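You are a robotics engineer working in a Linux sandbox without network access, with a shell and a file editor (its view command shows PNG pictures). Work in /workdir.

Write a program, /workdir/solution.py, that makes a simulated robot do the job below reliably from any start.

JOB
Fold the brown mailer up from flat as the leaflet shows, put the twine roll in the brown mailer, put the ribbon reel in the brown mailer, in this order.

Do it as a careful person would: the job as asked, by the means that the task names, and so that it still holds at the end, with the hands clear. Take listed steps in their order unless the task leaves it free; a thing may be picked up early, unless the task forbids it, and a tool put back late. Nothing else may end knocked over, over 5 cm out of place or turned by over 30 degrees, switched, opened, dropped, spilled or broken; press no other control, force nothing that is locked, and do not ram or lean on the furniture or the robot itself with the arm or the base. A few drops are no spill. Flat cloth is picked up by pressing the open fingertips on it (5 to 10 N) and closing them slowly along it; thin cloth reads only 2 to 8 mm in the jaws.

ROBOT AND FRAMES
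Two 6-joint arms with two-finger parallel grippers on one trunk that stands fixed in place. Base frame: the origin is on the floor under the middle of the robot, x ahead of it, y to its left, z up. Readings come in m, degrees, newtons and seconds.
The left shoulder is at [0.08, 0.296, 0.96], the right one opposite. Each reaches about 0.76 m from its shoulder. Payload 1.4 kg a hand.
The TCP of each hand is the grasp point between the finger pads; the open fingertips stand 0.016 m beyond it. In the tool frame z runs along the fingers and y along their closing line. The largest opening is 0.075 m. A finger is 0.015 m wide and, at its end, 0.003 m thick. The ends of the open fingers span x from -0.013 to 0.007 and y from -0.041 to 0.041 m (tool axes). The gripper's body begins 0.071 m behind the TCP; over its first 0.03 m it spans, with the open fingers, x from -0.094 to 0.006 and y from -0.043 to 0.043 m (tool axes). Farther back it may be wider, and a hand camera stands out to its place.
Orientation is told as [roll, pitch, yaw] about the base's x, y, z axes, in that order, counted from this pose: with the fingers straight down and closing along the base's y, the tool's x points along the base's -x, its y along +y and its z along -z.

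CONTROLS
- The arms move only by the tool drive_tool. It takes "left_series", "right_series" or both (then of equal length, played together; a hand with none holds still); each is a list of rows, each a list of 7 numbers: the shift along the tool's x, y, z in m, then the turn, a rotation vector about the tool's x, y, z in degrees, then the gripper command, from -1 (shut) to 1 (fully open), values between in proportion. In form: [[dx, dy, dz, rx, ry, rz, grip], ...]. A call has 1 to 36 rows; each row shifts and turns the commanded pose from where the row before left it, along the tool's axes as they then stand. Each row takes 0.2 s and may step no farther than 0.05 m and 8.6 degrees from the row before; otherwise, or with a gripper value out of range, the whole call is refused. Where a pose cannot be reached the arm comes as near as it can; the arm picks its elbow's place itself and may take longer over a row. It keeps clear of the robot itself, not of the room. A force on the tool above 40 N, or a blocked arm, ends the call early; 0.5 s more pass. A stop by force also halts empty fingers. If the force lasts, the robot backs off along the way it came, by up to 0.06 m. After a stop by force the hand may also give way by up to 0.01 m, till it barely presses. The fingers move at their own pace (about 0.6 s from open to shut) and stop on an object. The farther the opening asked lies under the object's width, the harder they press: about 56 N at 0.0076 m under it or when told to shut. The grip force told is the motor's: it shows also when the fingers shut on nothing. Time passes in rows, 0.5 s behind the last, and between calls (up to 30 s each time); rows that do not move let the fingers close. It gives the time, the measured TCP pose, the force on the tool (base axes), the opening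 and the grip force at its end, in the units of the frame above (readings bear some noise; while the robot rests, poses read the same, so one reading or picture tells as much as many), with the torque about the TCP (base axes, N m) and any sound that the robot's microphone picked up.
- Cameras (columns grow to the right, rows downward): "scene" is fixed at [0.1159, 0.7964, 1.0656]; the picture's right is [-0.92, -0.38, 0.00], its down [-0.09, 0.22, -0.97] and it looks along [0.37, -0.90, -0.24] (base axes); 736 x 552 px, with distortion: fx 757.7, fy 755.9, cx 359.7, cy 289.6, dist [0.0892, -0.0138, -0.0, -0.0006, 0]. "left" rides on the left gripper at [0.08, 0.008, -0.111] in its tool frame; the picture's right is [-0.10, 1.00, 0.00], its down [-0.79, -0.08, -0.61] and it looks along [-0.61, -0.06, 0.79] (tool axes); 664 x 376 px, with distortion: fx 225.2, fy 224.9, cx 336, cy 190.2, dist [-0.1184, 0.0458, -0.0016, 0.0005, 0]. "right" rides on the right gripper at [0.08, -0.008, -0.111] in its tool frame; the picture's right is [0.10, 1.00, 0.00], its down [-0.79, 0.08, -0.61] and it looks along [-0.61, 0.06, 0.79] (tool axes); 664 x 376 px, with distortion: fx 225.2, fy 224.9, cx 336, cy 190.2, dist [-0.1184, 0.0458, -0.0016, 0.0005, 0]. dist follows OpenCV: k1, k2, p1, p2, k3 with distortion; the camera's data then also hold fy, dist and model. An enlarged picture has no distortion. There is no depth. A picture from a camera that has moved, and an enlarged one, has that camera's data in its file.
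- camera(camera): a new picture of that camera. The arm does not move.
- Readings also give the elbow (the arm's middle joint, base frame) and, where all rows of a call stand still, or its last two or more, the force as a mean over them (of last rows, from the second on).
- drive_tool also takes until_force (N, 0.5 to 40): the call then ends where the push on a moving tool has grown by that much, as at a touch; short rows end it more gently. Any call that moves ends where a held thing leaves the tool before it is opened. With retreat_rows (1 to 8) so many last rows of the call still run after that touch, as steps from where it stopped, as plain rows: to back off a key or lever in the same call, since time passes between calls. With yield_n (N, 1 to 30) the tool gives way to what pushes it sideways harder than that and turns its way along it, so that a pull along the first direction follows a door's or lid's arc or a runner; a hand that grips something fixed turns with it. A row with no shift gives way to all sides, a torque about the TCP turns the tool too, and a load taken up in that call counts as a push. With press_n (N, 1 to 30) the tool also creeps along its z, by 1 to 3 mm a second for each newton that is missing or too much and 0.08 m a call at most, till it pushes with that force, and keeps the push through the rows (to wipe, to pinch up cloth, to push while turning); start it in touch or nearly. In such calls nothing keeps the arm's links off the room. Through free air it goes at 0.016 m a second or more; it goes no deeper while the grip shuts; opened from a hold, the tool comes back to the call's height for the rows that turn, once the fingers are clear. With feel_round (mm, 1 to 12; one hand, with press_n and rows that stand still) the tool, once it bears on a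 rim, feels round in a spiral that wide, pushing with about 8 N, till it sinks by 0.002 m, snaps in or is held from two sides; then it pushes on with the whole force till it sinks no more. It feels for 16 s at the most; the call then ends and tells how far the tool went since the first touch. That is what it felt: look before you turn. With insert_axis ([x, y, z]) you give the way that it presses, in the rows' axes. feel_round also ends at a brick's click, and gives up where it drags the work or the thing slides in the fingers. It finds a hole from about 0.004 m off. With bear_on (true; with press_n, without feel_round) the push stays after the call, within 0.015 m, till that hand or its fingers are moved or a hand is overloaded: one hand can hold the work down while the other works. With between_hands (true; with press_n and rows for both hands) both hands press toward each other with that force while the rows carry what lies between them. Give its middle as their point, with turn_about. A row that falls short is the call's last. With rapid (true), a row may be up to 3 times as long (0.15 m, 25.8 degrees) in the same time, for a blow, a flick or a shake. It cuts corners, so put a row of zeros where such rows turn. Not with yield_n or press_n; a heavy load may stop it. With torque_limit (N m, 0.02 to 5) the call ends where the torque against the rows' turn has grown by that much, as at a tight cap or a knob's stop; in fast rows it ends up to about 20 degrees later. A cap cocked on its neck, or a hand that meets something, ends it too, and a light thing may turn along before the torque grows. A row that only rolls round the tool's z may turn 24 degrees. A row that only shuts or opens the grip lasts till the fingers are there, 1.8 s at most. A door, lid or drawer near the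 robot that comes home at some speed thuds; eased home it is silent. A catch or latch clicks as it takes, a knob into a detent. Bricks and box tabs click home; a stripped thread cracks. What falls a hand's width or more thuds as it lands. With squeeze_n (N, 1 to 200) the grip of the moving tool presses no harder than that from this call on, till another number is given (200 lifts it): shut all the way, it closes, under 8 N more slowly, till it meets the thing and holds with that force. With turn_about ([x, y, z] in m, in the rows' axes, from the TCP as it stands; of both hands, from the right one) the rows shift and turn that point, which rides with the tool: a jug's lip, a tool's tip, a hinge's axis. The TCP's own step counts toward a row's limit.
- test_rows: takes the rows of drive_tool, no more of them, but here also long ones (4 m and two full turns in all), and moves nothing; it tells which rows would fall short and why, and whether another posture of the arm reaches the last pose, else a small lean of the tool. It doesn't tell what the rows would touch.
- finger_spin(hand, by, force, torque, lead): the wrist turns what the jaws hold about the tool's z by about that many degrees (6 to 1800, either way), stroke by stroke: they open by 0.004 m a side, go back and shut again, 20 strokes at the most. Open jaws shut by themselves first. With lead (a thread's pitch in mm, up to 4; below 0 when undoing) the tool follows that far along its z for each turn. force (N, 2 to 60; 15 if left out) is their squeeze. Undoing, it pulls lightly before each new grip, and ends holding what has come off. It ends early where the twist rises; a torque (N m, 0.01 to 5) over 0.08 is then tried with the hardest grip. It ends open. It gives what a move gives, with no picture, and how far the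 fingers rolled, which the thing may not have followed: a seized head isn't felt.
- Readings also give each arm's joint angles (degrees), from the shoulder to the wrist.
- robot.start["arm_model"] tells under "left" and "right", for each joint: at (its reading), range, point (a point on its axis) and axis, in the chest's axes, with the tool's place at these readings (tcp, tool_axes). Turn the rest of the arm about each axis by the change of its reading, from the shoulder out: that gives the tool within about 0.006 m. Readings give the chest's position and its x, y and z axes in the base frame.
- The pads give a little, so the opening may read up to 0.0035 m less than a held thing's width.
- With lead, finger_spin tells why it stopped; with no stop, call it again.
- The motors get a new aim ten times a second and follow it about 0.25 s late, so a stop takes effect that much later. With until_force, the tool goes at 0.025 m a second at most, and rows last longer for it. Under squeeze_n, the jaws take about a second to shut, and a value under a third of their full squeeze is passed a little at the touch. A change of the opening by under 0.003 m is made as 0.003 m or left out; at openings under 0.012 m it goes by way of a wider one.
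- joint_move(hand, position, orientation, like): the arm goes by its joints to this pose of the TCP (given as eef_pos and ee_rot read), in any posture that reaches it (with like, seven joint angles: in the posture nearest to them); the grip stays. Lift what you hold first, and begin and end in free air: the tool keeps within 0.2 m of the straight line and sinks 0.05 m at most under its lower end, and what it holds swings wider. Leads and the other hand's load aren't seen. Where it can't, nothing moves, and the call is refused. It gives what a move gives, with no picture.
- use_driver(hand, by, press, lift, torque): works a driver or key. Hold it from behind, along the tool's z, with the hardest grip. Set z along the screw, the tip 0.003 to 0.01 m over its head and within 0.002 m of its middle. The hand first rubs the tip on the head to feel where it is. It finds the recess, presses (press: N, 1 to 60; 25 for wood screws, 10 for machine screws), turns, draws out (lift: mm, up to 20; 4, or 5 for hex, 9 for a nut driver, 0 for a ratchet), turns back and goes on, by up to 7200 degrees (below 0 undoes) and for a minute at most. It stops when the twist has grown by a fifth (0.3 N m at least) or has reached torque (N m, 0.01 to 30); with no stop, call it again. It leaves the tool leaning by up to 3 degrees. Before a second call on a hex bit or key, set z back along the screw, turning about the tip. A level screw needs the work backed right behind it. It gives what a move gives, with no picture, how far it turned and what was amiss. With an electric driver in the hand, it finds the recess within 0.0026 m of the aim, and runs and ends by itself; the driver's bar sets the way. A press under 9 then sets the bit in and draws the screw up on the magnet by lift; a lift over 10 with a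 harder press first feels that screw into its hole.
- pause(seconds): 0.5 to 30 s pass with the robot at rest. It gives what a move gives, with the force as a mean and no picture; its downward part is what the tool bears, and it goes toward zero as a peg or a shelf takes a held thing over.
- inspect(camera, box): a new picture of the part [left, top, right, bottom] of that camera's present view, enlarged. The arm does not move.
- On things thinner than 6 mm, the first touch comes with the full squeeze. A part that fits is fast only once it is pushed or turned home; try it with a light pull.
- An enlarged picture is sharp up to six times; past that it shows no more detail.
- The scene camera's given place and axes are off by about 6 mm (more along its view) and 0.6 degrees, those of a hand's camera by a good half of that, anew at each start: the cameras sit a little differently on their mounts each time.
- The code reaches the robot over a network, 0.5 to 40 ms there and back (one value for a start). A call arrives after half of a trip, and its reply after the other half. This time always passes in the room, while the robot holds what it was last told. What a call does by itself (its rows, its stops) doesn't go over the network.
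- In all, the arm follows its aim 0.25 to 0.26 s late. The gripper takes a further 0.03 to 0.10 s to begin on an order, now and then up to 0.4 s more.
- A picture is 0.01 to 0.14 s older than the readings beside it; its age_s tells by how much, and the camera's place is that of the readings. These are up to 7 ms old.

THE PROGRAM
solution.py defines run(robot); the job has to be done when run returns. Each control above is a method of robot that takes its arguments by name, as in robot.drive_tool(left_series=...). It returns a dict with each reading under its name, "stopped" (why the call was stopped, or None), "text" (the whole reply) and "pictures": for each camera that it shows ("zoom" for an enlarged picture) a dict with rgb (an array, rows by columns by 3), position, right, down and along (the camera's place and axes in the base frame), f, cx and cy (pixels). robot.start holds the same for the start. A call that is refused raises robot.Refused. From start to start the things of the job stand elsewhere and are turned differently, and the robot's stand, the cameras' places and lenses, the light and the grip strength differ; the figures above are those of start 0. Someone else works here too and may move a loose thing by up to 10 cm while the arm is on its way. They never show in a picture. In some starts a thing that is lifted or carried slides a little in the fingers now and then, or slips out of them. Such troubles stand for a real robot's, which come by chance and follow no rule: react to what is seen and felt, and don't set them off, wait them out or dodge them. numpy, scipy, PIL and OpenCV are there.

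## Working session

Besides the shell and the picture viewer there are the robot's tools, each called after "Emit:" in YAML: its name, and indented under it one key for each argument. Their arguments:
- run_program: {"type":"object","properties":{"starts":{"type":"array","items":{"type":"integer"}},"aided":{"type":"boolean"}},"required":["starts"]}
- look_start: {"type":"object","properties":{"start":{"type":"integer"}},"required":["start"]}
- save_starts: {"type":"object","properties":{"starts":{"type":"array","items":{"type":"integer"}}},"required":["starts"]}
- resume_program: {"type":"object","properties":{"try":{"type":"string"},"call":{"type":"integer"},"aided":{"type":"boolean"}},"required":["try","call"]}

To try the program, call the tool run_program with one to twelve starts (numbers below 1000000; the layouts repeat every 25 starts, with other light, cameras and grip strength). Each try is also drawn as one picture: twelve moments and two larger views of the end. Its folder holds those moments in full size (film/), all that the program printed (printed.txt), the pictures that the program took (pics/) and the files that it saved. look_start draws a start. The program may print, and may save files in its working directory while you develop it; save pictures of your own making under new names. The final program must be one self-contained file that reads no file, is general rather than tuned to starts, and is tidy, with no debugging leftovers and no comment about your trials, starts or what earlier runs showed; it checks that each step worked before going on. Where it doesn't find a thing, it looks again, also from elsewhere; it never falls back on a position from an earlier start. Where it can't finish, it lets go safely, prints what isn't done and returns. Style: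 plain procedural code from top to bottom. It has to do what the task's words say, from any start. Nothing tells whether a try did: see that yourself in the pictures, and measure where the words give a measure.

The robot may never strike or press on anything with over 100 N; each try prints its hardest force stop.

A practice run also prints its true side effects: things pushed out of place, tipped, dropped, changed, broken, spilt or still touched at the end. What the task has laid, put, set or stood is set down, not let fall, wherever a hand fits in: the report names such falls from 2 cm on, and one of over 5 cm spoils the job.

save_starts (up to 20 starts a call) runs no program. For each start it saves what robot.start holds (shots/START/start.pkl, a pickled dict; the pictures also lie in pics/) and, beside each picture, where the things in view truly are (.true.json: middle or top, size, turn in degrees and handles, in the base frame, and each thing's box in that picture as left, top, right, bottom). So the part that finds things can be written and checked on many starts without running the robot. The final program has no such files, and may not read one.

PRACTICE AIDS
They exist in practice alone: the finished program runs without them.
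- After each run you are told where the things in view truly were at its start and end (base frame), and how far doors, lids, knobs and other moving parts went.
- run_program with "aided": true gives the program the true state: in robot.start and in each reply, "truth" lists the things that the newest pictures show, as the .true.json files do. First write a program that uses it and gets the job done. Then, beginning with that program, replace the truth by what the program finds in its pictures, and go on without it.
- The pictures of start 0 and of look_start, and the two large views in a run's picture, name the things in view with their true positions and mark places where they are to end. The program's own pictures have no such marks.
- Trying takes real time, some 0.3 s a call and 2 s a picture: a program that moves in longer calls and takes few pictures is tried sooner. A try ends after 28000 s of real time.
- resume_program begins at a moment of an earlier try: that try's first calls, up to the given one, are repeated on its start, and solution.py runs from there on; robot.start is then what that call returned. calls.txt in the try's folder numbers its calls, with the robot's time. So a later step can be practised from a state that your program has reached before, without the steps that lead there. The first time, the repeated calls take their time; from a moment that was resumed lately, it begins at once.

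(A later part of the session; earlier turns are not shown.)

```bash
cd /workdir && sed -n 1240,1846p solution.py
```

```text
        if adopt('front') > 66:
            return retire(h)
    raise Stuck('the front wall does not stay up')


def raise_back(h):
    """Slide a fingertip under the tuck flap, swing the lid up with the back wall, and bend that past upright.
    The tip draws outward as it lifts: pushed toward the crease, the lid would bend instead of the wall."""
    for _ in range(3):
        before = dict(S['folds'])
        if before.get('back', 0) < 25:
            set_ajar(h, 'tuck', choose_crack(h, 'tuck', grasps(0, -20, 20)), 14)
        F = frame('back')
        hold(OTHER[h], F, (0, 54), natural(OTHER[h], F, [(0, 54, 3), (0, 100, 120)], -32))
        R = natural(h, F, [(0, -225, 40), (0, -200, 150), (0, 25, 170), (0, 35, 30)], 55)
        slip_under(h, F, 'tuck', 0, -198, R)
        go(h, aim(h, F, (0, -172, 20), R), aim(h, F, (0, -157, 30), R), step=0.01)
        for angle, radius in ((22, 163), (36, 168), (52, 171), (68, 171), (84, 169), (98, 166), (92, 135), (88, 95),
                              (90, 50)):
            go(h, wall_point(h, F, 0, R, angle, 1, radius), step=0.015)
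        overfold(h, 'back', 0, R, 100)
        go(h, aim(h, F, (0, -200, 90), R))
        retire(h)
        unpin(OTHER[h])
        S['folds'].update(front=77, back=76, lid=-8)
        hover(OTHER[h], 'front', (0, -60, 100), natural(OTHER[h], frame('front'), [(0, -60, 120)], 0),
              {'front': 87}, {'back': 50}, {'back': before.get('back', 0), 'lid': 0}, {'back': 3, 'lid': 85})
        if adopt('back', 'lid', 'tuck') > 60:
            return
        retire(OTHER[h])
        if S['folds']['lid'] > 40:
            break
    raise Stuck('the back wall does not stay up')


# ---------------------------------------------------------------- the ears

def look_at_side(h, *guesses):
    hover(h, h + ' outer', (-15 * SIDE[h], -75, 95), stance(0, 0, 25, h == 'left'), *guesses)


def fold_ear(h, ear):
    """Push the front or back ear well round with a fingertip from the side, so that it rests square to its wall."""
    F, s = frame('floor'), SIDE[h]
    end, goal, R = (1, 157, stance(0, 50 * s, 40)) if ear == 'back' else (-1, 141, stance(0, 48 * s, 12))

    def point(a, force=0.):
        push = force * (0.3 + a / 110) * A(-end * cos(a), s * sin(a), 0)
        return aim(h, F, (end * (54 - 36 * sin(a)), -s * (85 + 36 * cos(a)), 24), R, push=push)

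    approach(h, aim(h, F, (end * 88 + 5, -s * 171, 64), R, opening=0), 0.81)
    go(h, aim(h, F, (end * 88 + 5, -s * 121, 24), R), step=0.015)
    go(h, *[point(a, 1) for a in (0, 30, 60, 90, 110, 128)], step=0.008)
    order = goal - 8
    for _ in range(3):
        go(h, point(order, 1), step=0.006, still=1)
        x, y, _ = tip_place(h, F)
        short = goal - np.degrees(np.arctan2(54 - end * x, -s * y - 85))
        if short < 2:
            break
        order += min(short, 10)
    wait(10)
    if ear == 'back':
        go(h, aim(h, F, tip_place(h, F) - 75 * R[:, 2], R), step=0.008)
    else:
        go(h, *[point(a) for a in (130, 105, 80, 55)], step=0.008)
    go(h, aim(h, F, (-30, -s * 165, 70), R))
    S['folds'][f'{h} {ear} ear'] = 92


def hold_for(h):
    """Pin the floor with the other hand, and look whether the mailer still lies under it as it should."""
    for _ in range(3):
        before = S['X']
        hold(OTHER[h], frame('floor'), (-4, 34 * SIDE[h]), stance(0, -17 * SIDE[h], 33))
        look_at_side(h)
        if np.linalg.norm(S['X'][1] - before[1]) < 0.02:
            return
        let_go()
        look_at_side(h)
        if not at_station(S['facing']):
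            move_mailer(HANDS, S['facing'])
    raise Stuck('the mailer does not stay under the fingers')


def fold_ears(h):
    hold_for(h)
    ears = ['back', 'front']
    for _ in range(3):
        for ear in ears:
            fold_ear(h, ear)
        look_at_side(h)
        ears = [ear for ear in ears if sticks_out(h, ear)]
        if not ears:
            return
    raise Stuck(f'the {h} {ears[0]} ear does not stay in')


def straighten_front(h):
    """Push the front wall, which the ears have drawn outward, upright again: the ears of a leaning wall stand so
    high that the side wall cannot close over them."""
    look_at_side(h)
    F, s = frame('floor'), SIDE[h]
    R = stance(0, 55 * s, 8)
    approach(h, aim(h, F, (-90, -s * 150, 55), R, opening=0), 0.81)
    go(h, aim(h, F, (-90, -s * 72, 34), R), step=0.02)
    for force in (1.5, 2.5, 4):
        go(h, aim(h, F, (-56, -s * 72, 34), R, push=(force, 0, 0)), step=0.008, still=1)
        if tip_place(h, F)[0] > -57:
            break
    go(h, aim(h, F, (-82, -s * 72, 34), R), step=0.004)
    go(h, aim(h, F, (-90, -s * 150, 70), R))


def ear_grip(h, wall, off, opening, force=0.):
    """The waypoint of jaws astride a back ear, or drawn off it, when the back wall stands at this angle."""
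    R = stance(0, 0, wall - 46)
    place = A(51.5 + 24 * cos(wall) - 28.5 * sin(wall), -85 * SIDE[h], 1.5 + 24 * sin(wall) + 28.5 * cos(wall))
    return aim(h, frame('floor'), place - off * R[:, 2], R, (1, 0, 16), opening, (0, 0, -force))


def pin_ear(h, start, wall):
    """Swing the back wall by the ear that the hand holds, and pin the mailer through the ear's lower edge."""
    S['pins'].pop(h, None)
    go(h, ear_grip(h, start, 0, 0), step=0.012)
    go(h, *[ear_grip(h, a, 0, 0, 2) for a in np.linspace(start, wall, 5)[1:]], step=0.005, turn=3, still=1)
    pin(h, ear_grip(h, wall, 0, 0, 17), ear_grip(h, wall, 0, 0), ear_grip(h, wall, 0, 34), ear_grip(h, wall, 70, 34))
    S['folds']['back'], S['ear held at'] = 86, wall


def clamp_ear(h):
    """Pinch a back ear and hold the back wall almost upright by it."""
    for _ in range(3):
        look_at_side(h)
        approach(h, ear_grip(h, 66, 70, 44))
        go(h, ear_grip(h, 66, 0, 44), step=0.012, still=1)
        go(h, ear_grip(h, 66, 0, 10), step=0.003)
        go(h, ear_grip(h, 66, 0, 0), squeeze_n=200, still=3)
        if 1 < width(h) < 5:
            return pin_ear(h, 66, 88)
        go(h, ear_grip(h, 66, 0, 44), ear_grip(h, 66, 70, 44))
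    raise Stuck(f'the {h} back ear is not caught')


def trim_back(h):
    """Set the back wall right. Leaning in, it pinches the inner wall; leaning out, it lifts its ear against it."""
    if 'ear held at' in S and abs(S['seen']['back'] - 87) > 1.5:
        pin_ear(h, S['ear held at'], S['ear held at'] - 4 * np.sign(S['seen']['back'] - 87))


# ---------------------------------------------------------------- the side walls

LEAN = 33


def side_point(h, y, z, tilt, opening, *push):
    """The waypoint that brings the tip of the outer finger to a place beside a side wall."""
    flip = h == 'left'
    return aim(h, frame(h + ' outer'), (-7 * SIDE[h], y, z), stance(0, tilt, LEAN, flip),
               (1, (2 * flip - 1) * opening / 2, 16), opening, (0, *push) if push else None)


def outer_tip(h):
    """Where the tip of the outer finger is, across the side wall's crease and above the table."""
    return tip_place(h, frame(h + ' outer'), (1, -SIDE[h] * width(h) / 2, 16))[1:]


def side_way(h, *points):
    for args in points:
        go(h, side_point(h, *args), step=0.006, turn=4)


def roll_top(h):
    """Slide the jaws over the inner wall and the wall's narrow top, and bend the crease behind that."""
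    F, flip, along = frame(h + ' outer'), h == 'left', -10 * SIDE[h]
    approach(h, side_point(h, -130, 50, 52, 36), 0.82)
    go(h, side_point(h, -127, 14, 52, 36), still=1)
    go(h, side_point(h, -122, 6, 52, 36), step=0.004, still=1)
    z = 6 + np.clip(6 - outer_tip(h)[1], -3, 3) * 0.7
    side_way(h, (-101, z, 52, 36), (-96, 24, 52, 36, 0, 0.7), (-76, 32, 50, 30, 0.6, 0.6))

    def point(outer, tilt, opening, depth, force):
        crease = A(along, -53.1 * cos(outer), 1.5 + 53.1 * sin(outer))
        place = crease - depth * A(0, -sin(tilt), cos(tilt)) - 1.5 * A(0, cos(tilt), sin(tilt))
        tip = 1, -SIDE[h] * max(opening, 3) / 2, 16
        return aim(h, F, place, stance(0, tilt, LEAN, flip), tip, opening, force * A(0, sin(outer), cos(outer)))

    def depth_now():
        p = tip_place(h, F, (1, -SIDE[h] * (width(h) / 2 - 1.5), 16))
        return 53.1 - np.hypot(p[1], p[2] - 1.5)

    depth = 4
    for opening in (24, 14, 14):
        go(h, point(32, 50, opening, depth, 1), step=0.006, still=1)
        depth += np.clip(0.8 * (2 - depth_now()), -4, 4) * (opening < 20)
    go(h, point(32, 50, 0, depth, 0), squeeze_n=18, still=2)
    for outer, tilt, force in ((22, 48, 2), (10, 45, 5), (6, 32, 6), (5, 18, 7), (4, 4, 7), (3, -8, 7), (3, -16, 7)):
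        go(h, point(outer, tilt, 0, 2, -force), step=0.008, turn=4)
    wait(4)
    go(h, point(5, -8, 0, 0, -1), point(25, -8, 0, 0, 1), point(42, -8, 0, 0, 1.5), step=0.008, still=3)
    go(h, point(28, 0, 0, 0, 0), step=0.008)
    go(h, aim(h, F, (along, -47, 38), stance(0, 0, LEAN, flip), (1, 0, 16), 34), step=0.008, still=1)
    go(h, aim(h, F, (2 * along, -47, 100), stance(0, 0, LEAN, flip), (1, 0, 16), 34), step=0.02)
    S['folds'].update(side_state(h, 14, 52, 15))


def wall_grip(h, z, opening, force=0.):
    """The waypoint of jaws that stand astride a side wall. Higher up they stand farther from the lid."""
    along = -SIDE[h] * (7 + 0.4 * max(z - 25, 0))
    return aim(h, frame(h + ' outer'), (along, 3.5, z), stance(0, 0, LEAN, h == 'left'), (1, 0, 16), opening,
               (0, 0, -force))


def shut_wall(h):
    """Squeeze a doubled wall shut, no harder than it takes: a hard squeeze sets the tab beyond the slot.
    The tab drags on the floor, so the jaws let up now and then."""
    for squeezes in [(7, 12, 25, 45)] + 5 * [(12, 25, 45)]:
        for squeeze in squeezes:
            go(h, wall_grip(h, 24, 0, 1), step=0.005, still=4, squeeze_n=squeeze)
            if width(h) < (10.4 if squeeze < 45 else 11.5):
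                return
        set_grip(h, width(h) + 6, still=2)


def stroke_down(h):
    """Take a shut wall lightly and let the jaws slide down it, which draws its tab into the slot."""
    clicks = S['clicks']
    for squeeze in (3, 3, 4, 5):
        if width(h) > 10.4 or S['last'][h + '_grip_force'] > 9:
            set_grip(h, 14, still=2)
            set_grip(h, 0, squeeze_n=squeeze, still=5)
    for force in (9, 15):
        if S['clicks'] == clicks:
            go(h, wall_grip(h, 12, 0, force), step=0.01, still=2, squeeze_n=4)
    go(h, wall_grip(h, 12, 0), step=0.012, still=1)


def raise_side(h, reach):
    """Lift the outer wall with one finger, to this far beyond its crease, and turn the inner wall in with the other.
    False if the jaws jam on them."""
    z = np.clip(S['seen'][h + ' outer'] / 3, 5, 12)
    go(h, side_point(h, -85, 62, 50, 75), side_point(h, -70, 22, 50, 75), still=1)
    side_way(h, (-62, z, 50, 75), (-50, z, 50, 75), (-44, 17, 50, 75, 0.5, 0.5), (-36, 28, 53, 75, 1.2, 1),
             (-22, 37, 58, 75, 2.3, 1))
    extra = np.zeros(2)
    for z, tilt, opening, inward, down in ((39, 58, 75, 2.2, 0), (38, 56, 52, 2, 0), (37, 38, 44, 1.4, 0.5),
                                           (36, 19, 35, 0.9, 1.3), (34, 0, 27, 0.6, 2), (25, 0, 26, 0.6, 3.5)):
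        side_way(h, (reach, z, tilt, opening, inward + extra[0], extra[1] - down))
        extra += np.clip(0.12 * (A(reach, z) - outer_tip(h)), -0.6, 0.6)
        if opening == 44 and width(h) > 52:
            side_way(h, (reach, 38, 50, 75), (-22, 42, 50, 75), (-60, 45, 50, 75), (-85, 62, 50, 75))
            return False
    return True


def latch(h):
    """With the jaws astride a doubled wall, draw its tab home, and let go."""
    clicks = S['clicks']
    for attempt in range(4):
        if attempt:
            go(h, wall_grip(h, 12, 16), still=2)
            go(h, wall_grip(h, 26, 16), step=0.005, still=1)
        shut_wall(h)
        if width(h) < 6.5:
            break
        if S['clicks'] == clicks:
            stroke_down(h)
        if S['clicks'] > clicks:
            break
    go(h, wall_grip(h, 16, 32), still=2)
    go(h, wall_grip(h, 25, 32), wall_grip(h, 90, 32), step=0.015)


def seat(h):
    """Lay the closed fingers across the top of a side wall and press its tab down into the slot."""
    F, R = frame(h + ' outer'), stance(0, 55, 28, h == 'left')

    def point(z, force=0.):
        return aim(h, F, (-8 * SIDE[h], 19, z), R, (1, 0, 16), 0, (0, 0, -force))

    go(h, point(90), point(66), still=1)
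    go(h, point(54, 2), step=0.005)
    for force in (8, 16):
        go(h, point(53, force), step=0.01, still=2)
    go(h, point(54), step=0.012)
    go(h, point(90))


def side_state(h, outer, top, inner):
    return {h + ' outer': outer, h + ' top': top, h + ' inner': inner}


def stands(h):
    """Look whether a side wall that was shut has stayed up."""
    S['folds'].update(side_state(h, 90, 85, 95))
    look_at_side(h, side_state(h, 53, 45, 65), side_state(h, 45, 50, 25), side_state(h, 14, 52, 20))
    if S['seen'][h + ' outer'] < 75:
        adopt(h + ' outer', h + ' top', h + ' inner')
    return S['seen'][h + ' outer'] >= 75


def close_side(h, up):
    """Shut a side wall, which may be up already, until its tab clicks. Tells whether it did."""
    clicks = S['clicks']
    for attempt in range(5):
        if attempt or S['seen']['back'] > 90.5:
            trim_back(OTHER[h])
            up = stands(h)
        if up:
            go(h, wall_grip(h, 90, 36))
            go(h, wall_grip(h, 26, 36), step=0.015, still=1)
        if up or raise_side(h, (3 if 'ear held at' in S else -2) + attempt):
            latch(h)
        up = stands(h)
        if up:
            seat(h)
            if S['clicks'] > clicks:
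                return True
    if not up:
        raise Stuck(f'the tab of the {h} wall is not in its slot')
    return False


def fold_side(h):
    look_at_side(h)
    roll_top(h)
    look_at_side(h)
    return close_side(h, False)


def clamp_wall(h):
    """Pinch a finished side wall, which keeps its ears in place, and pin the mailer through it."""
    go(h, wall_grip(h, 90, 34))
    go(h, wall_grip(h, 25, 34), wall_grip(h, 14, 34), step=0.015, still=1)
    go(h, wall_grip(h, 14, 0), squeeze_n=40, still=3)
    pin(h, wall_grip(h, 12, 0, 18), wall_grip(h, 14, 0), wall_grip(h, 14, 32), wall_grip(h, 90, 32))


def fold_ends():
    """Both ends: the ears in, the outer walls up, the inner walls rolled over them."""
    fold_ears('right')
    retire('right')
    unpin('left')
    fold_ears('left')
    clamp_ear('left')
    unpin('right')
    straighten_front('right')
    latched = {'right': fold_side('right')}
    clamp_wall('right')
    unpin('left')
    del S['ear held at']
    latched['left'] = fold_side('left')
    if not latched['right']:
        clamp_wall('left')
        unpin('right')
        latched['right'] = close_side('right', stands('right'))
    let_go()
    for h in HANDS:
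        if not latched[h]:
            print(f'The {h} wall stands, but its tab was not heard to click.')


# ---------------------------------------------------------------- carrying the two things

CARRY = {'twine roll': dict(hand='left', height=24, lean=40, place=(8, 36), entry=14),
         'ribbon reel': dict(hand='right', height=11, lean=31, place=(-6, -27), entry=8)}
PAD = (-4, 0, 10)


def carry_point(name, F, place, lean, opening=None):
    """The waypoint at which the middle of the thing's foot is at this place."""
    return aim(CARRY[name]['hand'], F, A(*place) + A(0, 0, CARRY[name]['height']), stance(0, 0, lean), PAD, opening)


def above(lean):
    return A(-60 * sin(lean), 0, 60 + 60 * cos(lean))


def carry_margin(name, place, lean):
    """The degrees to spare for taking a thing at a place. With its elbow folded far, the arm meets the trunk."""
    postures = [inverse(CARRY[name]['hand'], *tool_pose(on_table(place), point, stance(0, 0, lean)))
                for point in ((0, 0, 10), above(lean) + A(0, 0, 20))]
    return min(min(spare, 152 - q[2]) for q, spare in postures)


def plan_carry(name, place):
    """The lean with which a thing is carried farthest toward a place, and where that ends."""
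    start, options = S['at'][name], []
    for lean in (0, 8, 15, 20, 25, 30, 36, 42):
        for share in (1, 0.7, 0.4):
            stop = start + share * (place - start)
            spare = min(carry_margin(name, p, lean) for p in (start, stop))
            options.append((100 * min(spare, 4) + 50 * share + min(spare, 12) - abs(lean - 15) / 10, lean, stop))
    return max(options, key=lambda option: option[0])[1:]


def holding(name):
    return 35 < width(CARRY[name]['hand']) < 62


def sight(name, lean):
    """Look at a thing from above, or search for it. Tells how far it stands from where it was thought to be."""
    h, before = CARRY[name]['hand'], S['at'][name]
    approach(h, carry_point(name, on_table(before), above(lean), lean, 75), 0.83)
    score, S['at'][name] = spot(prepare(look(h)), name, before)
    if score > 0.72:
        return np.linalg.norm(S['at'][name] - before)
    retire(h)
    if not find_thing(name):
        raise Stuck(f'the {name} is not found')
    return np.inf


def pick(name, lean):
    """One try at taking a thing into the fingers, with a last look just before they go round it."""
    h = CARRY[name]['hand']
    if sight(name, lean) > 0.02:
        return False
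    F = on_table(S['at'][name])
    go(h, carry_point(name, F, (-8, 0, 45), lean))
    score, place = spot(prepare(look(h)), name, S['at'][name])
    if score > 0.75 and np.linalg.norm(place - S['at'][name]) > 0.008:
        S['at'][name] = place
        return False
    if go(h, carry_point(name, F, (0, 0, 0), lean), step=0.012, still=1):
        set_grip(h, 0, squeeze_n=15, still=4)
        if holding(name):
            return True
    release(name, lean)
    return False


def release(name, lean):
    """Open the fingers and lift them off, noting the place between them as the thing's."""
    h = CARRY[name]['hand']
    x, y, z = tip_place(h, on_table((0, 0)), PAD)
    S['at'][name] = A(x, y) / 1000
    set_grip(h, 75, still=3)
    go(h, carry_point(name, on_table(S['at'][name]), (-8, 0, max(z, 55)), lean), step=0.015)


def set_aside(name, place):
    h = CARRY[name]['hand']
    for _ in range(8):
        lean, stop = plan_carry(name, place)
        if not pick(name, lean):
            continue
        F = on_table(stop)
        if go(h, carry_point(name, on_table(S['at'][name]), (0, 0, 17), lean), carry_point(name, F, (0, 0, 17), lean),
              step=0.02):
            go(h, carry_point(name, F, (0, 0, -2), lean), step=0.006, still=1)
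        release(name, lean)
        sight(name, lean)
        if np.linalg.norm(S['at'][name] - place) < 0.015:
            return retire(h)
    raise Stuck(f'the {name} could not be set aside')


def make_room(now, *later):
    """Set aside whichever thing stands within the first outlines, if possible where the later ones miss it too."""
    near, back, right, left = S['edges']
    gaps = [distance_to(area(shapes)) for shapes in (now, *later)]
    x, y = GRID[..., 0], GRID[..., 1]
    for name, other in zip(THINGS, list(THINGS)[::-1]):
        if gaps[0][cell(S['at'][name])] > 0.04:
            continue
        free = (x > near + 0.05) & (x < back - 0.03) & (y > right + 0.05) & (y < left - 0.05)
        free &= (distance_to(S['leaflet']) > 0.06) & (np.linalg.norm(GRID - S['at'][other], axis=2) > 0.13)
        cost = np.linalg.norm(GRID - S['at'][name], axis=2) + 100 * np.maximum(0.05 - gaps[0], 0)
        cost += sum(0.3 * (gap < 0.048) + 5 * np.maximum(0.056 - gap, 0) for gap in gaps)
        place = next((p for p in GRID[free][np.argsort(cost[free])][:3000:5]
                      if max(carry_margin(name, p, lean) for lean in (15, 30)) > 8), S['at'][name])
        if np.linalg.norm(place - S['at'][name]) > 0.02:
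            set_aside(name, place)


def seen_inside(pic, name):
    """Whether a thing's bright round top shows in the mailer: the twine roll's with its reddish core, the reel's
    with its dark hole."""
    (R, t), (radius, height, _) = S['X'], THINGS[name]
    rim = A(*[(u, v, 54) for u in np.linspace(-76, 76, 7) for v in (-48, 0, 48)]) / 1000 @ R.T + t
    opening = cv2.fillConvexPoly(np.zeros_like(pic['robot']), cv2.convexHull(pixels(pic, rim)), 1, shift=3)
    tops = A(*[(u, v, 1000 * (height + THICK)) for u in range(-56, 57, 2) for v in range(-28, 29, 2)]) / 1000 @ R.T + t
    rings = tops[:, None] + radius * A(0.08, 0.4, 0.8, 1.2)[:, None, None, None] * RING
    q = project(pic, rings.reshape(-1, 3)).reshape(*rings.shape[:3], 2)
    red, light = sample(pic['red'], q), np.log(sample(pic['light'], q) + 3)
    seen = sample(opening * (1 - pic['robot']), q) > 0.5
    if name == 'twine roll':
        core = ramp(red[0].mean(1)[:, None] - red[1], 0.01, 0.04)
    else:
        core = ramp(light[1] - light[0].mean(1)[:, None], 0.15, 0.4)
    edge = ramp(light[2] - light[3], 0.03, 0.15)
    score = np.prod([np.sum(sign * valid, 1) / np.maximum(np.sum(valid, 1), 10)
                     for sign, valid in ((core, seen[1]), (edge, seen[2] & seen[3]))], 0)
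    return score.max() > 0.72


def is_inside(name):
    """Look into the mailer from the front, and from its sides if need be."""
    h = CARRY[name]['hand']
    for y in (0, 50, -50):
        approach(h, aim(h, frame('floor'), (-40, y, 140), stance(0, 0, 30), opening=75))
        if seen_inside(look(h), name):
            return True
    return False


def put_in(name):
    """Carry a thing low to the mailer's side, lift it over the wall and set it down on the floor."""
    h, lean, (x, y), entry = (CARRY[name][key] for key in ('hand', 'lean', 'place', 'entry'))
    beside = -190 * SIDE[h]
    for _ in range(8):
        look_at_side(h)
        F = frame('floor')
        if carry_margin(name, S['at'][name], lean) < 3:
            set_aside(name, (F[1] + F[0] @ A(10, 1.2 * beside, 0) / 1000)[:2])
        if not (pick(name, lean) or carry_margin(name, S['at'][name], lean) > 3 and pick(name, lean)):
            continue
        carried = go(h, carry_point(name, on_table(S['at'][name]), (0, 0, 17), lean),
                     carry_point(name, F, (x - entry, beside, 17), lean), step=0.025)
        carried = carried and go(h, carry_point(name, F, (x - entry, beside, 72), lean),
                                 carry_point(name, F, (x - entry, y, 72), lean), step=0.02, still=1)
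        if carried and holding(name):
            if go(h, carry_point(name, F, (x - entry / 2, y, 30), lean), carry_point(name, F, (x, y, 10), lean),
                  step=0.01):
                go(h, carry_point(name, F, (x, y, 1), lean), step=0.004, still=1)
            set_grip(h, 2000 * THINGS[name][0] + 8, still=3)
            go(h, carry_point(name, F, (x - entry, y, 45), lean), carry_point(name, F, (x - entry - 10, y, 85), lean),
               step=0.012)
        else:
            release(name, lean)
        if abs(tip_place(h, F)[1]) < 130 and is_inside(name):
            return retire(h)
    raise Stuck(f'the {name} does not stay in the fingers')


# ---------------------------------------------------------------- the job

def patch(X, u, v0, v1):
    """A rectangle on the table in the axes of the mailer at X, in mm."""
    return A((-u, v0, 0), (u, v0, 0), (u, v1, 0), (-u, v1, 0)) / 1000 @ X[0].T + X[1]


def sweep(X, goal, folds):
    """What the mailer and the hand that draws it pass over."""
    return [shape for pose in [X] + route(X, goal) for shape in footprint(pose, folds) + [patch(pose, 100, -135, -50)]]


def get_ready():
    """Calibrate, find the things, and choose where the mailer is to lie: first crosswise, then facing the robot."""
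    for h in HANDS:
        jump(h, *home(h))
    if not any(calibrate() for _ in range(3)):
        raise Stuck('the flat mailer is not seen well enough')
    pics = []
    for h in HANDS:
        pics += [overview(h, *view) for view in OVERVIEWS[:2]]
        retire(h)
    for name in THINGS:
        if not find_thing(name, pics):
            raise Stuck(f'the {name} is not found')
    survey(pics)
    near, back, right, left = S['edges']
    x = min(np.clip(near + 0.15, 0.39, 0.46), max(back - 0.225, 0.38))
    if abs(yaw_of(S['X'])) < 90:
        S['crosswise'], S['front hand'] = flat_pose(x, min(0.02, left - 0.38), 0), 'right'
    else:
        S['crosswise'], S['front hand'] = flat_pose(x, max(-0.02, right + 0.28), 180), 'left'
    S['facing'] = flat_pose(max(x, 0.44), np.clip((right + left) / 2, -0.02, 0.02), -90)


def fold_mailer():
    crosswise, facing, h = S['crosswise'], S['facing'], S['front hand']
    for_walls = [patch(crosswise, 120, -240, 430)] + footprint(crosswise, {})
    for_walls += sweep(crosswise, facing, {'front': 80, 'back': 70})
    for_sides = [patch(facing, 330, -140, 110), patch(facing, 150, 0, 400), patch(facing, 700, -400, -55)]

    make_room([shape for X in [S['X']] + route(S['X'], crosswise) for shape in footprint(X, {})], for_walls, for_sides)
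    slide_to(crosswise)
    for hand in HANDS:
        retire(hand)
    make_room(for_walls, for_sides)
    raise_front(h)
    raise_back(OTHER[h])
    move_mailer([h], facing)
    make_room(for_sides)

    for h in ('right', 'left'):
        retire(OTHER[h])
        set_ajar(h, h + ' inner', (-12 * SIDE[h], 25, h == 'left'), 13)
    fold_ends()


def run(robot):
    setup(robot)
    to_do = ['fold the mailer'] + [f'put the {name} in the mailer' for name in THINGS]
    try:
        get_ready()
        fold_mailer()
        to_do.pop(0)
        for name in THINGS:
            put_in(name)
            to_do.pop(0)
        print('The mailer is folded, with the twine roll and the ribbon reel in it.')
    except (Stuck, robot.Refused, ValueError) as why:
        let_go()
        print(f'Stopped, because {why}. Not done: {", ".join(to_do)}.')
```

```bash
cd /workdir && cp solution.py final_074.py && md5sum solution.py
```

```text
4e77f97465118bbc2aacafd8099ba406  solution.py
```

Emit:
run_program:
  starts: [401,403,405,407,409,411,413,415,417,419,421,423]
  aided: false

```text
start 401: the program ran to its end; ended at 1155 s after 763 calls; force stops 0; side effects: none; picture: runs/074_start401/film.png
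truly, at the start (base frame, m): brown mailer middle [0.451, -0.003, 0.741], turned -104.0 degrees; twine roll middle [0.454, 0.301, 0.759], turned -32.0 degrees; brown mailer inside top [0.455, -0.004, 0.743], turned -104.0 degrees; ribbon reel middle [0.453, -0.247, 0.75], turned -46.0 degrees; wooden tray middle [0.465, 0.595, 0.754], turned -90.0 degrees; brown mailer right inner wall middle [0.408, -0.171, 0.741], turned to -0.0 degrees (shut 90.0, open 0.0); brown mailer right wall top middle [0.415, -0.143, 0.741], turned to -0.0 degrees (shut 90.0, open 0.0); brown mailer right outer wall middle [0.422, -0.114, 0.741], turned to -0.0 degrees (shut 90.0, open 0.0); brown mailer right front ear middle [0.35, -0.087, 0.741], turned to -0.0 degrees (shut 90.0, open 0.0)
truly, at the end (base frame, m): brown mailer middle [0.452, 0.038, 0.741], turned -96.0 degrees; twine roll middle [0.467, 0.072, 0.762], turned -37.0 degrees; brown mailer inside top [0.456, 0.038, 0.743], turned -96.0 degrees; ribbon reel middle [0.446, 0.013, 0.753], turned -51.0 degrees; brown mailer left lid wing middle [0.514, 0.128, 0.845], turned to 0.3 degrees (shut 90.0, open 0.0); brown mailer left wall top middle [0.46, 0.123, 0.794], turned to 94.9 degrees (shut 90.0, open 0.0); brown mailer left outer wall middle [0.461, 0.126, 0.768], turned to 89.5 degrees (shut 90.0, open 0.0); brown mailer left inner wall middle [0.46, 0.119, 0.768], turned to 84.4 degrees (shut 90.0, open 0.0); brown mailer right lid wing middle [0.495, -0.063, 0.845], turned to -1.3 degrees (shut 90.0, open 0.0); brown mailer tuck flap middle [0.501, 0.033, 0.917], turned to 13.0 degrees (shut 90.0, open 0.0); brown mailer right wall top middle [0.443, -0.047, 0.794], turned to 93.1 degrees (shut 90.0, open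 0.0); brown mailer front wall middle [0.4, 0.043, 0.768], turned to 89.4 degrees (shut 90.0, open 0.0); brown mailer right outer wall middle [0.443, -0.05, 0.768], turned to 89.5 degrees (shut 90.0, open 0.0); brown mailer lid middle [0.505, 0.033, 0.844], turned to -0.6 degrees (shut 90.0, open 0.0); brown mailer right inner wall middle [0.444, -0.043, 0.768], turned to 86.1 degrees (shut 90.0, open 0.0); wooden tray middle [0.465, 0.595, 0.754], turned -90.0 degrees
truly, parts that move: brown mailer right inner wall turns from 90 (shut) to 0 (open) degrees: -0 at the start, -0.3 to 110.6 on the way, 86.1 at the end; brown mailer right wall top turns from 90 (shut) to 0 (open) degrees: -0 at the start, -0 to 99 on the way, 93.1 at the end; brown mailer right outer wall turns from 90 (shut) to 0 (open) degrees: -0 at the start, -0.2 to 90.5 on the way, 89.5 at the end; brown mailer right front ear turns from 90 (shut) to 0 (open) degrees: -0 at the start, -24.3 to 153.3 on the way, 89.4 at the end; brown mailer left front ear turns from 90 (shut) to 0 (open) degrees: -0 at the start, -24.3 to 153 on the way, 89.4 at the end; brown mailer left inner wall turns from 90 (shut) to 0 (open) degrees: -0 at the start, -0.1 to 111.2 on the way, 84.4 at the end; brown mailer left wall top turns from 90 (shut) to 0 (open) degrees: -0 at the start, -0 to 98.5 on the way, 94.9 at the end; brown mailer left outer wall turns from 90 (shut) to 0 (open) degrees: -0 at the start, -0.3 to 90.5 on the way, 89.5 at the end
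The mailer is folded, with the twine roll and the ribbon reel in it.

start 403: the program ran to its end; ended at 1161 s after 752 calls; force stops 0; side effects: none; picture: runs/074_start403/film.png
truly, at the start (base frame, m): brown mailer middle [0.489, -0.024, 0.741], turned -95.0 degrees; twine roll middle [0.485, 0.248, 0.759], turned -127.0 degrees; brown mailer inside top [0.493, -0.024, 0.743], turned -95.0 degrees; ribbon reel middle [0.378, -0.279, 0.75], turned 155.0 degrees; brown mailer right front ear middle [0.403, -0.123, 0.741], turned to -0.0 degrees (shut 90.0, open 0.0); brown mailer front wall middle [0.412, -0.017, 0.741], turned to 0.0 degrees (shut 90.0, open 0.0); brown mailer right outer wall middle [0.479, -0.138, 0.741], turned to -0.0 degrees (shut 90.0, open 0.0); brown mailer right wall top middle [0.476, -0.168, 0.741], turned to -0.0 degrees (shut 90.0, open 0.0); wooden tray middle [0.515, 0.495, 0.754], turned -90.0 degrees; brown mailer right inner wall middle [0.473, -0.197, 0.741], turned to -0.0 degrees (shut 90.0, open 0.0); brown mailer left front ear middle [0.423, 0.09, 0.741], turned to -0.0 degrees (shut 90.0, open 0.0); brown mailer right back ear middle [0.556, -0.137, 0.741], turned to 0.0 degrees (shut 90.0, open 0.0); brown mailer back wall middle [0.567, -0.031, 0.741], turned to -0.0 degrees (shut 90.0, open 0.0); brown mailer left outer wall middle [0.5, 0.091, 0.741], turned to -0.0 degrees (shut 90.0, open 0.0); brown mailer left wall top middle [0.502, 0.121, 0.741], turned to -0.0 degrees (shut 90.0, open 0.0); brown mailer right lid wing middle [0.635, -0.133, 0.741], turned to 0.0 degrees (shut 90.0, open 0.0)
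truly, at the end (base frame, m): brown mailer middle [0.468, 0.0, 0.742], turned -96.0 degrees; twine roll middle [0.48, 0.034, 0.762], turned -133.0 degrees; brown mailer inside top [0.472, -0.001, 0.743], turned -96.0 degrees; ribbon reel middle [0.46, -0.026, 0.753], turned 149.0 degrees; brown mailer right lid wing middle [0.511, -0.101, 0.845], turned to -0.4 degrees (shut 90.0, open 0.0); brown mailer right wall top middle [0.459, -0.085, 0.794], turned to 93.1 degrees (shut 90.0, open 0.0); wooden tray middle [0.515, 0.495, 0.754], turned -90.0 degrees; brown mailer left wall top middle [0.477, 0.084, 0.794], turned to 95.0 degrees (shut 90.0, open 0.0); brown mailer left lid wing middle [0.531, 0.09, 0.845], turned to -0.8 degrees (shut 90.0, open 0.0); brown mailer right outer wall middle [0.459, -0.088, 0.768], turned to 89.5 degrees (shut 90.0, open 0.0); brown mailer right inner wall middle [0.46, -0.081, 0.768], turned to 86.1 degrees (shut 90.0, open 0.0); brown mailer left outer wall middle [0.477, 0.088, 0.768], turned to 89.5 degrees (shut 90.0, open 0.0); brown mailer left inner wall middle [0.476, 0.081, 0.768], turned to 84.2 degrees (shut 90.0, open 0.0); brown mailer tuck flap middle [0.516, -0.005, 0.916], turned to 15.1 degrees (shut 90.0, open 0.0); brown mailer front wall middle [0.416, 0.005, 0.768], turned to 89.4 degrees (shut 90.0, open 0.0); brown mailer lid middle [0.521, -0.006, 0.844], turned to -0.6 degrees (shut 90.0, open 0.0)
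truly, parts that move: brown mailer right front ear turns from 90 (shut) to 0 (open) degrees: -0 at the start, -29.1 to 153.5 on the way, 89.4 at the end; brown mailer front wall turns from 90 (shut) to 0 (open) degrees: 0 at the start, 0 to 147.1 on the way, 89.4 at the end; brown mailer right outer wall turns from 90 (shut) to 0 (open) degrees: -0 at the start, -0.2 to 90.5 on the way, 89.5 at the end; brown mailer right wall top turns from 90 (shut) to 0 (open) degrees: -0 at the start, -0 to 98.7 on the way, 93.1 at the end; brown mailer right inner wall turns from 90 (shut) to 0 (open) degrees: -0 at the start, -0 to 109.9 on the way, 86.1 at the end; brown mailer left front ear turns from 90 (shut) to 0 (open) degrees: -0 at the start, -29.1 to 154.7 on the way, 89.4 at the end; brown mailer right back ear turns from 90 (shut) to 0 (open) degrees: 0 at the start, 0 to 144.9 on the way, 89.4 at the end; brown mailer back wall turns from 90 (shut) to 0 (open) degrees: -0 at the start, -0.1 to 128.7 on the way, 89.4 at the end
The mailer is folded, with the twine roll and the ribbon reel in it.

start 405: the program ran to its end; ended at 1088 s after 715 calls; force stops 0; side effects: none; picture: runs/074_start405/film.png
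truly, at the start (base frame, m): brown mailer middle [0.379, -0.084, 0.741], turned -137.0 degrees; twine roll middle [0.454, 0.185, 0.759], turned -13.0 degrees; brown mailer inside top [0.382, -0.087, 0.743], turned -137.0 degrees; ribbon reel middle [0.385, -0.376, 0.75], turned 34.0 degrees; brown mailer front wall middle [0.326, -0.027, 0.741], turned to 0.0 degrees (shut 90.0, open 0.0); brown mailer right front ear middle [0.248, -0.102, 0.741], turned to -0.0 degrees (shut 90.0, open 0.0); brown mailer left front ear middle [0.404, 0.045, 0.741], turned to -0.0 degrees (shut 90.0, open 0.0); brown mailer right outer wall middle [0.295, -0.163, 0.741], turned to -0.0 degrees (shut 90.0, open 0.0); brown mailer left outer wall middle [0.463, -0.005, 0.741], turned to -0.0 degrees (shut 90.0, open 0.0); brown mailer right wall top middle [0.273, -0.183, 0.741], turned to -0.0 degrees (shut 90.0, open 0.0); brown mailer left wall top middle [0.484, 0.015, 0.741], turned to -0.0 degrees (shut 90.0, open 0.0); brown mailer back wall middle [0.432, -0.141, 0.741], turned to -0.0 degrees (shut 90.0, open 0.0); brown mailer right inner wall middle [0.252, -0.203, 0.741], turned to 0.0 degrees (shut 90.0, open 0.0); brown mailer left inner wall middle [0.505, 0.035, 0.741], turned to -0.0 degrees (shut 90.0, open 0.0); brown mailer right back ear middle [0.353, -0.213, 0.741], turned to 0.0 degrees (shut 90.0, open 0.0); brown mailer left back ear middle [0.509, -0.066, 0.741], turned to 0.0 degrees (shut 90.0, open 0.0)
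truly, at the end (base frame, m): brown mailer middle [0.454, -0.009, 0.741], turned -94.0 degrees; twine roll middle [0.462, 0.025, 0.762], turned -18.0 degrees; brown mailer inside top [0.458, -0.009, 0.743], turned -94.0 degrees; ribbon reel middle [0.449, -0.038, 0.753], turned 28.0 degrees; wooden tray middle [0.415, 0.445, 0.754], turned -90.0 degrees; brown mailer right lid wing middle [0.5, -0.108, 0.845], turned to 0.1 degrees (shut 90.0, open 0.0); brown mailer right wall top middle [0.449, -0.094, 0.794], turned to 93.4 degrees (shut 90.0, open 0.0); brown mailer right outer wall middle [0.448, -0.098, 0.768], turned to 89.5 degrees (shut 90.0, open 0.0); brown mailer left lid wing middle [0.512, 0.083, 0.845], turned to 0.3 degrees (shut 90.0, open 0.0); brown mailer left wall top middle [0.459, 0.076, 0.794], turned to 94.8 degrees (shut 90.0, open 0.0); brown mailer right inner wall middle [0.449, -0.09, 0.768], turned to 85.8 degrees (shut 90.0, open 0.0); brown mailer right back ear middle [0.478, -0.096, 0.767], turned to 89.4 degrees (shut 90.0, open 0.0); brown mailer left outer wall middle [0.46, 0.079, 0.768], turned to 89.5 degrees (shut 90.0, open 0.0); brown mailer left inner wall middle [0.459, 0.072, 0.768], turned to 84.4 degrees (shut 90.0, open 0.0); brown mailer tuck flap middle [0.502, -0.012, 0.917], turned to 13.0 degrees (shut 90.0, open 0.0); brown mailer lid middle [0.506, -0.013, 0.844], turned to -0.2 degrees (shut 90.0, open 0.0)
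truly, parts that move: brown mailer front wall turns from 90 (shut) to 0 (open) degrees: 0 at the start, 0 to 145.5 on the way, 89.6 at the end; brown mailer right front ear turns from 90 (shut) to 0 (open) degrees: -0 at the start, -25.8 to 154.3 on the way, 89.4 at the end; brown mailer left front ear turns from 90 (shut) to 0 (open) degrees: -0 at the start, -25.8 to 152.7 on the way, 89.4 at the end; brown mailer right outer wall turns from 90 (shut) to 0 (open) degrees: -0 at the start, -0.3 to 90.4 on the way, 89.5 at the end; brown mailer left outer wall turns from 90 (shut) to 0 (open) degrees: -0 at the start, -0.2 to 90.5 on the way, 89.5 at the end; brown mailer right wall top turns from 90 (shut) to 0 (open) degrees: -0 at the start, -0 to 98 on the way, 93.4 at the end; brown mailer left wall top turns from 90 (shut) to 0 (open) degrees: -0 at the start, -0.5 to 99.1 on the way, 94.8 at the end; brown mailer back wall turns from 90 (shut) to 0 (open) degrees: -0 at the start, -0 to 126.7 on the way, 89.6 at the end
The mailer is folded, with the twine roll and the ribbon reel in it.

start 407: the program ran to its end; ended at 1279 s after 827 calls; force stops 1, the hardest at 40 N; side effects: none; picture: runs/074_start407/film.png
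truly, at the start (base frame, m): brown mailer middle [0.471, -0.063, 0.741], turned -99.0 degrees; twine roll middle [0.587, 0.18, 0.759], turned -6.0 degrees; brown mailer inside top [0.475, -0.064, 0.743], turned -99.0 degrees; ribbon reel middle [0.513, -0.317, 0.75], turned -73.0 degrees; brown mailer right front ear middle [0.379, -0.158, 0.741], turned to -0.0 degrees (shut 90.0, open 0.0); brown mailer right inner wall middle [0.444, -0.235, 0.741], turned to -0.0 degrees (shut 90.0, open 0.0); brown mailer right wall top middle [0.449, -0.207, 0.741], turned to -0.0 degrees (shut 90.0, open 0.0); brown mailer right outer wall middle [0.453, -0.177, 0.741], turned to -0.0 degrees (shut 90.0, open 0.0); brown mailer front wall middle [0.394, -0.052, 0.741], turned to 0.0 degrees (shut 90.0, open 0.0); brown mailer right back ear middle [0.53, -0.181, 0.741], turned to 0.0 degrees (shut 90.0, open 0.0); wooden tray middle [0.565, 0.495, 0.754], turned -90.0 degrees; brown mailer back wall middle [0.548, -0.076, 0.741], turned to -0.0 degrees (shut 90.0, open 0.0); brown mailer right lid wing middle [0.61, -0.182, 0.741], turned to 0.0 degrees (shut 90.0, open 0.0); brown mailer left front ear middle [0.412, 0.054, 0.741], turned to -0.0 degrees (shut 90.0, open 0.0); brown mailer left outer wall middle [0.489, 0.05, 0.741], turned to -0.0 degrees (shut 90.0, open 0.0); brown mailer lid middle [0.624, -0.087, 0.741], turned to -0.0 degrees (shut 90.0, open 0.0)
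truly, at the end (base frame, m): brown mailer middle [0.482, -0.013, 0.742], turned -94.0 degrees; twine roll middle [0.495, 0.022, 0.762], turned -9.0 degrees; brown mailer inside top [0.486, -0.013, 0.743], turned -94.0 degrees; ribbon reel middle [0.473, -0.039, 0.753], turned -76.0 degrees; brown mailer right lid wing middle [0.529, -0.112, 0.845], turned to -1.1 degrees (shut 90.0, open 0.0); brown mailer right wall top middle [0.477, -0.098, 0.794], turned to 93.5 degrees (shut 90.0, open 0.0); brown mailer right outer wall middle [0.477, -0.101, 0.768], turned to 89.5 degrees (shut 90.0, open 0.0); brown mailer right inner wall middle [0.477, -0.094, 0.768], turned to 85.7 degrees (shut 90.0, open 0.0); brown mailer left wall top middle [0.487, 0.072, 0.794], turned to 95.0 degrees (shut 90.0, open 0.0); brown mailer left lid wing middle [0.541, 0.08, 0.845], turned to -0.6 degrees (shut 90.0, open 0.0); brown mailer left outer wall middle [0.487, 0.076, 0.768], turned to 89.5 degrees (shut 90.0, open 0.0); wooden tray middle [0.565, 0.495, 0.754], turned -90.0 degrees; brown mailer left inner wall middle [0.487, 0.068, 0.768], turned to 84.2 degrees (shut 90.0, open 0.0); brown mailer left back ear middle [0.516, 0.07, 0.767], turned to 89.4 degrees (shut 90.0, open 0.0); brown mailer tuck flap middle [0.529, -0.016, 0.916], turned to 16.2 degrees (shut 90.0, open 0.0); brown mailer front wall middle [0.43, -0.01, 0.768], turned to 89.7 degrees (shut 90.0, open 0.0)
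truly, parts that move: brown mailer right front ear turns from 90 (shut) to 0 (open) degrees: -0 at the start, -27.9 to 154.3 on the way, 89.4 at the end; brown mailer right inner wall turns from 90 (shut) to 0 (open) degrees: -0 at the start, -0 to 110.5 on the way, 85.7 at the end; brown mailer right wall top turns from 90 (shut) to 0 (open) degrees: -0 at the start, -0 to 98.6 on the way, 93.5 at the end; brown mailer right outer wall turns from 90 (shut) to 0 (open) degrees: -0 at the start, -0.3 to 90.4 on the way, 89.5 at the end; brown mailer front wall turns from 90 (shut) to 0 (open) degrees: 0 at the start, 0 to 146.8 on the way, 89.7 at the end; brown mailer right back ear turns from 90 (shut) to 0 (open) degrees: 0 at the start, 0 to 148.2 on the way, 89.4 at the end; brown mailer back wall turns from 90 (shut) to 0 (open) degrees: -0 at the start, -0.1 to 128.2 on the way, 89.9 at the end; brown mailer right lid wing turns from 90 (shut) to 0 (open) degrees: 0 at the start, -1.8 to 0.2 on the way, -1.1 at the end
The mailer is folded, with the twine roll and the ribbon reel in it.

start 409: the program ran to its end; ended at 1056 s after 682 calls; force stops 0; side effects: none; picture: runs/074_start409/film.png
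truly, at the start (base frame, m): brown mailer middle [0.409, 0.027, 0.741], turned -8.0 degrees; twine roll middle [0.496, 0.342, 0.759], turned -33.0 degrees; brown mailer inside top [0.409, 0.031, 0.743], turned -8.0 degrees; ribbon reel middle [0.649, -0.198, 0.75], turned -120.0 degrees; wooden tray middle [0.465, 0.595, 0.754], turned -90.0 degrees; brown mailer tuck flap middle [0.441, 0.252, 0.741], turned to -0.0 degrees (shut 90.0, open 0.0); brown mailer left lid wing middle [0.335, 0.194, 0.741], turned to 0.0 degrees (shut 90.0, open 0.0); brown mailer lid middle [0.43, 0.18, 0.741], turned to -0.0 degrees (shut 90.0, open 0.0)
truly, at the end (base frame, m): brown mailer middle [0.459, 0.028, 0.742], turned -90.0 degrees; twine roll middle [0.462, 0.067, 0.762], turned -35.0 degrees; brown mailer inside top [0.463, 0.028, 0.743], turned -90.0 degrees; ribbon reel middle [0.454, 0.002, 0.753], turned -122.0 degrees; brown mailer left lid wing middle [0.513, 0.124, 0.845], turned to 0.1 degrees (shut 90.0, open 0.0); brown mailer left wall top middle [0.459, 0.113, 0.794], turned to 95.0 degrees (shut 90.0, open 0.0); brown mailer left outer wall middle [0.459, 0.116, 0.768], turned to 89.5 degrees (shut 90.0, open 0.0); brown mailer left inner wall middle [0.459, 0.109, 0.768], turned to 84.2 degrees (shut 90.0, open 0.0); brown mailer right lid wing middle [0.511, -0.069, 0.845], turned to -1.2 degrees (shut 90.0, open 0.0); brown mailer right wall top middle [0.458, -0.057, 0.794], turned to 93.1 degrees (shut 90.0, open 0.0); brown mailer tuck flap middle [0.508, 0.027, 0.917], turned to 12.9 degrees (shut 90.0, open 0.0); brown mailer right outer wall middle [0.458, -0.061, 0.768], turned to 89.5 degrees (shut 90.0, open 0.0); brown mailer right inner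 wall middle [0.458, -0.054, 0.768], turned to 86.1 degrees (shut 90.0, open 0.0); wooden tray middle [0.465, 0.595, 0.754], turned -90.0 degrees; brown mailer front wall middle [0.407, 0.028, 0.768], turned to 89.4 degrees (shut 90.0, open 0.0); brown mailer lid middle [0.512, 0.027, 0.844], turned to -0.6 degrees (shut 90.0, open 0.0)
truly, parts that move: brown mailer tuck flap turns from 90 (shut) to 0 (open) degrees: -0 at the start, -0 to 23.3 on the way, 12.9 at the end; brown mailer left lid wing turns from 90 (shut) to 0 (open) degrees: 0 at the start, 0 to 0.2 on the way, 0.1 at the end; brown mailer lid turns from 90 (shut) to 0 (open) degrees: -0 at the start, -14.3 to 11.4 on the way, -0.6 at the end; brown mailer left back ear turns from 90 (shut) to 0 (open) degrees: 0 at the start, 0 to 145.3 on the way, 89.4 at the end; brown mailer back wall turns from 90 (shut) to 0 (open) degrees: -0 at the start, -0.2 to 129.4 on the way, 89.4 at the end; brown mailer right lid wing turns from 90 (shut) to 0 (open) degrees: 0 at the start, -1.8 to 0.3 on the way, -1.2 at the end; brown mailer left outer wall turns from 90 (shut) to 0 (open) degrees: -0 at the start, -0.2 to 90.5 on the way, 89.5 at the end; brown mailer left wall top turns from 90 (shut) to 0 (open) degrees: -0 at the start, -0 to 99.2 on the way, 95 at the end
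The mailer is folded, with the twine roll and the ribbon reel in it.

start 411: the program ran to its end; ended at 1152 s after 758 calls; force stops 0; side effects: none; picture: runs/074_start411/film.png
truly, at the start (base frame, m): brown mailer middle [0.358, -0.084, 0.741], turned -109.0 degrees; twine roll middle [0.346, 0.263, 0.759], turned -31.0 degrees; brown mailer inside top [0.362, -0.085, 0.743], turned -109.0 degrees; ribbon reel middle [0.344, -0.329, 0.75], turned -43.0 degrees; brown mailer left front ear middle [0.32, 0.042, 0.741], turned to -0.0 degrees (shut 90.0, open 0.0); brown mailer right inner wall middle [0.302, -0.248, 0.741], turned to -0.0 degrees (shut 90.0, open 0.0); brown mailer right wall top middle [0.311, -0.221, 0.741], turned to -0.0 degrees (shut 90.0, open 0.0); brown mailer right back ear middle [0.396, -0.21, 0.741], turned to 0.0 degrees (shut 90.0, open 0.0); brown mailer front wall middle [0.284, -0.059, 0.741], turned to 0.0 degrees (shut 90.0, open 0.0); brown mailer right outer wall middle [0.321, -0.193, 0.741], turned to -0.0 degrees (shut 90.0, open 0.0); brown mailer left outer wall middle [0.395, 0.025, 0.741], turned to -0.0 degrees (shut 90.0, open 0.0); brown mailer right lid wing middle [0.474, -0.225, 0.741], turned to 0.0 degrees (shut 90.0, open 0.0); brown mailer left wall top middle [0.404, 0.053, 0.741], turned to -0.0 degrees (shut 90.0, open 0.0); brown mailer left inner wall middle [0.414, 0.081, 0.741], turned to -0.0 degrees (shut 90.0, open 0.0); brown mailer right front ear middle [0.251, -0.161, 0.741], turned to -0.0 degrees (shut 90.0, open 0.0); brown mailer back wall middle [0.432, -0.109, 0.741], turned to -0.0 degrees (shut 90.0, open 0.0)
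truly, at the end (base frame, m): brown mailer middle [0.448, -0.02, 0.741], turned -94.0 degrees; twine roll middle [0.459, 0.018, 0.762], turned -37.0 degrees; brown mailer inside top [0.452, -0.02, 0.743], turned -94.0 degrees; ribbon reel middle [0.438, -0.044, 0.753], turned -47.0 degrees; wooden tray middle [0.415, 0.495, 0.754], turned -90.0 degrees; brown mailer right lid wing middle [0.493, -0.12, 0.845], turned to -1.2 degrees (shut 90.0, open 0.0); brown mailer right wall top middle [0.441, -0.105, 0.794], turned to 93.2 degrees (shut 90.0, open 0.0); brown mailer right outer wall middle [0.441, -0.108, 0.768], turned to 89.5 degrees (shut 90.0, open 0.0); brown mailer right inner wall middle [0.441, -0.101, 0.768], turned to 86.0 degrees (shut 90.0, open 0.0); brown mailer left lid wing middle [0.507, 0.072, 0.845], turned to 0.3 degrees (shut 90.0, open 0.0); brown mailer left wall top middle [0.454, 0.065, 0.794], turned to 94.9 degrees (shut 90.0, open 0.0); brown mailer left outer wall middle [0.454, 0.068, 0.768], turned to 89.5 degrees (shut 90.0, open 0.0); brown mailer tuck flap middle [0.496, -0.024, 0.917], turned to 13.0 degrees (shut 90.0, open 0.0); brown mailer left inner wall middle [0.454, 0.061, 0.768], turned to 84.3 degrees (shut 90.0, open 0.0); brown mailer lid middle [0.5, -0.024, 0.844], turned to -1.2 degrees (shut 90.0, open 0.0); brown mailer front wall middle [0.396, -0.016, 0.768], turned to 89.5 degrees (shut 90.0, open 0.0)
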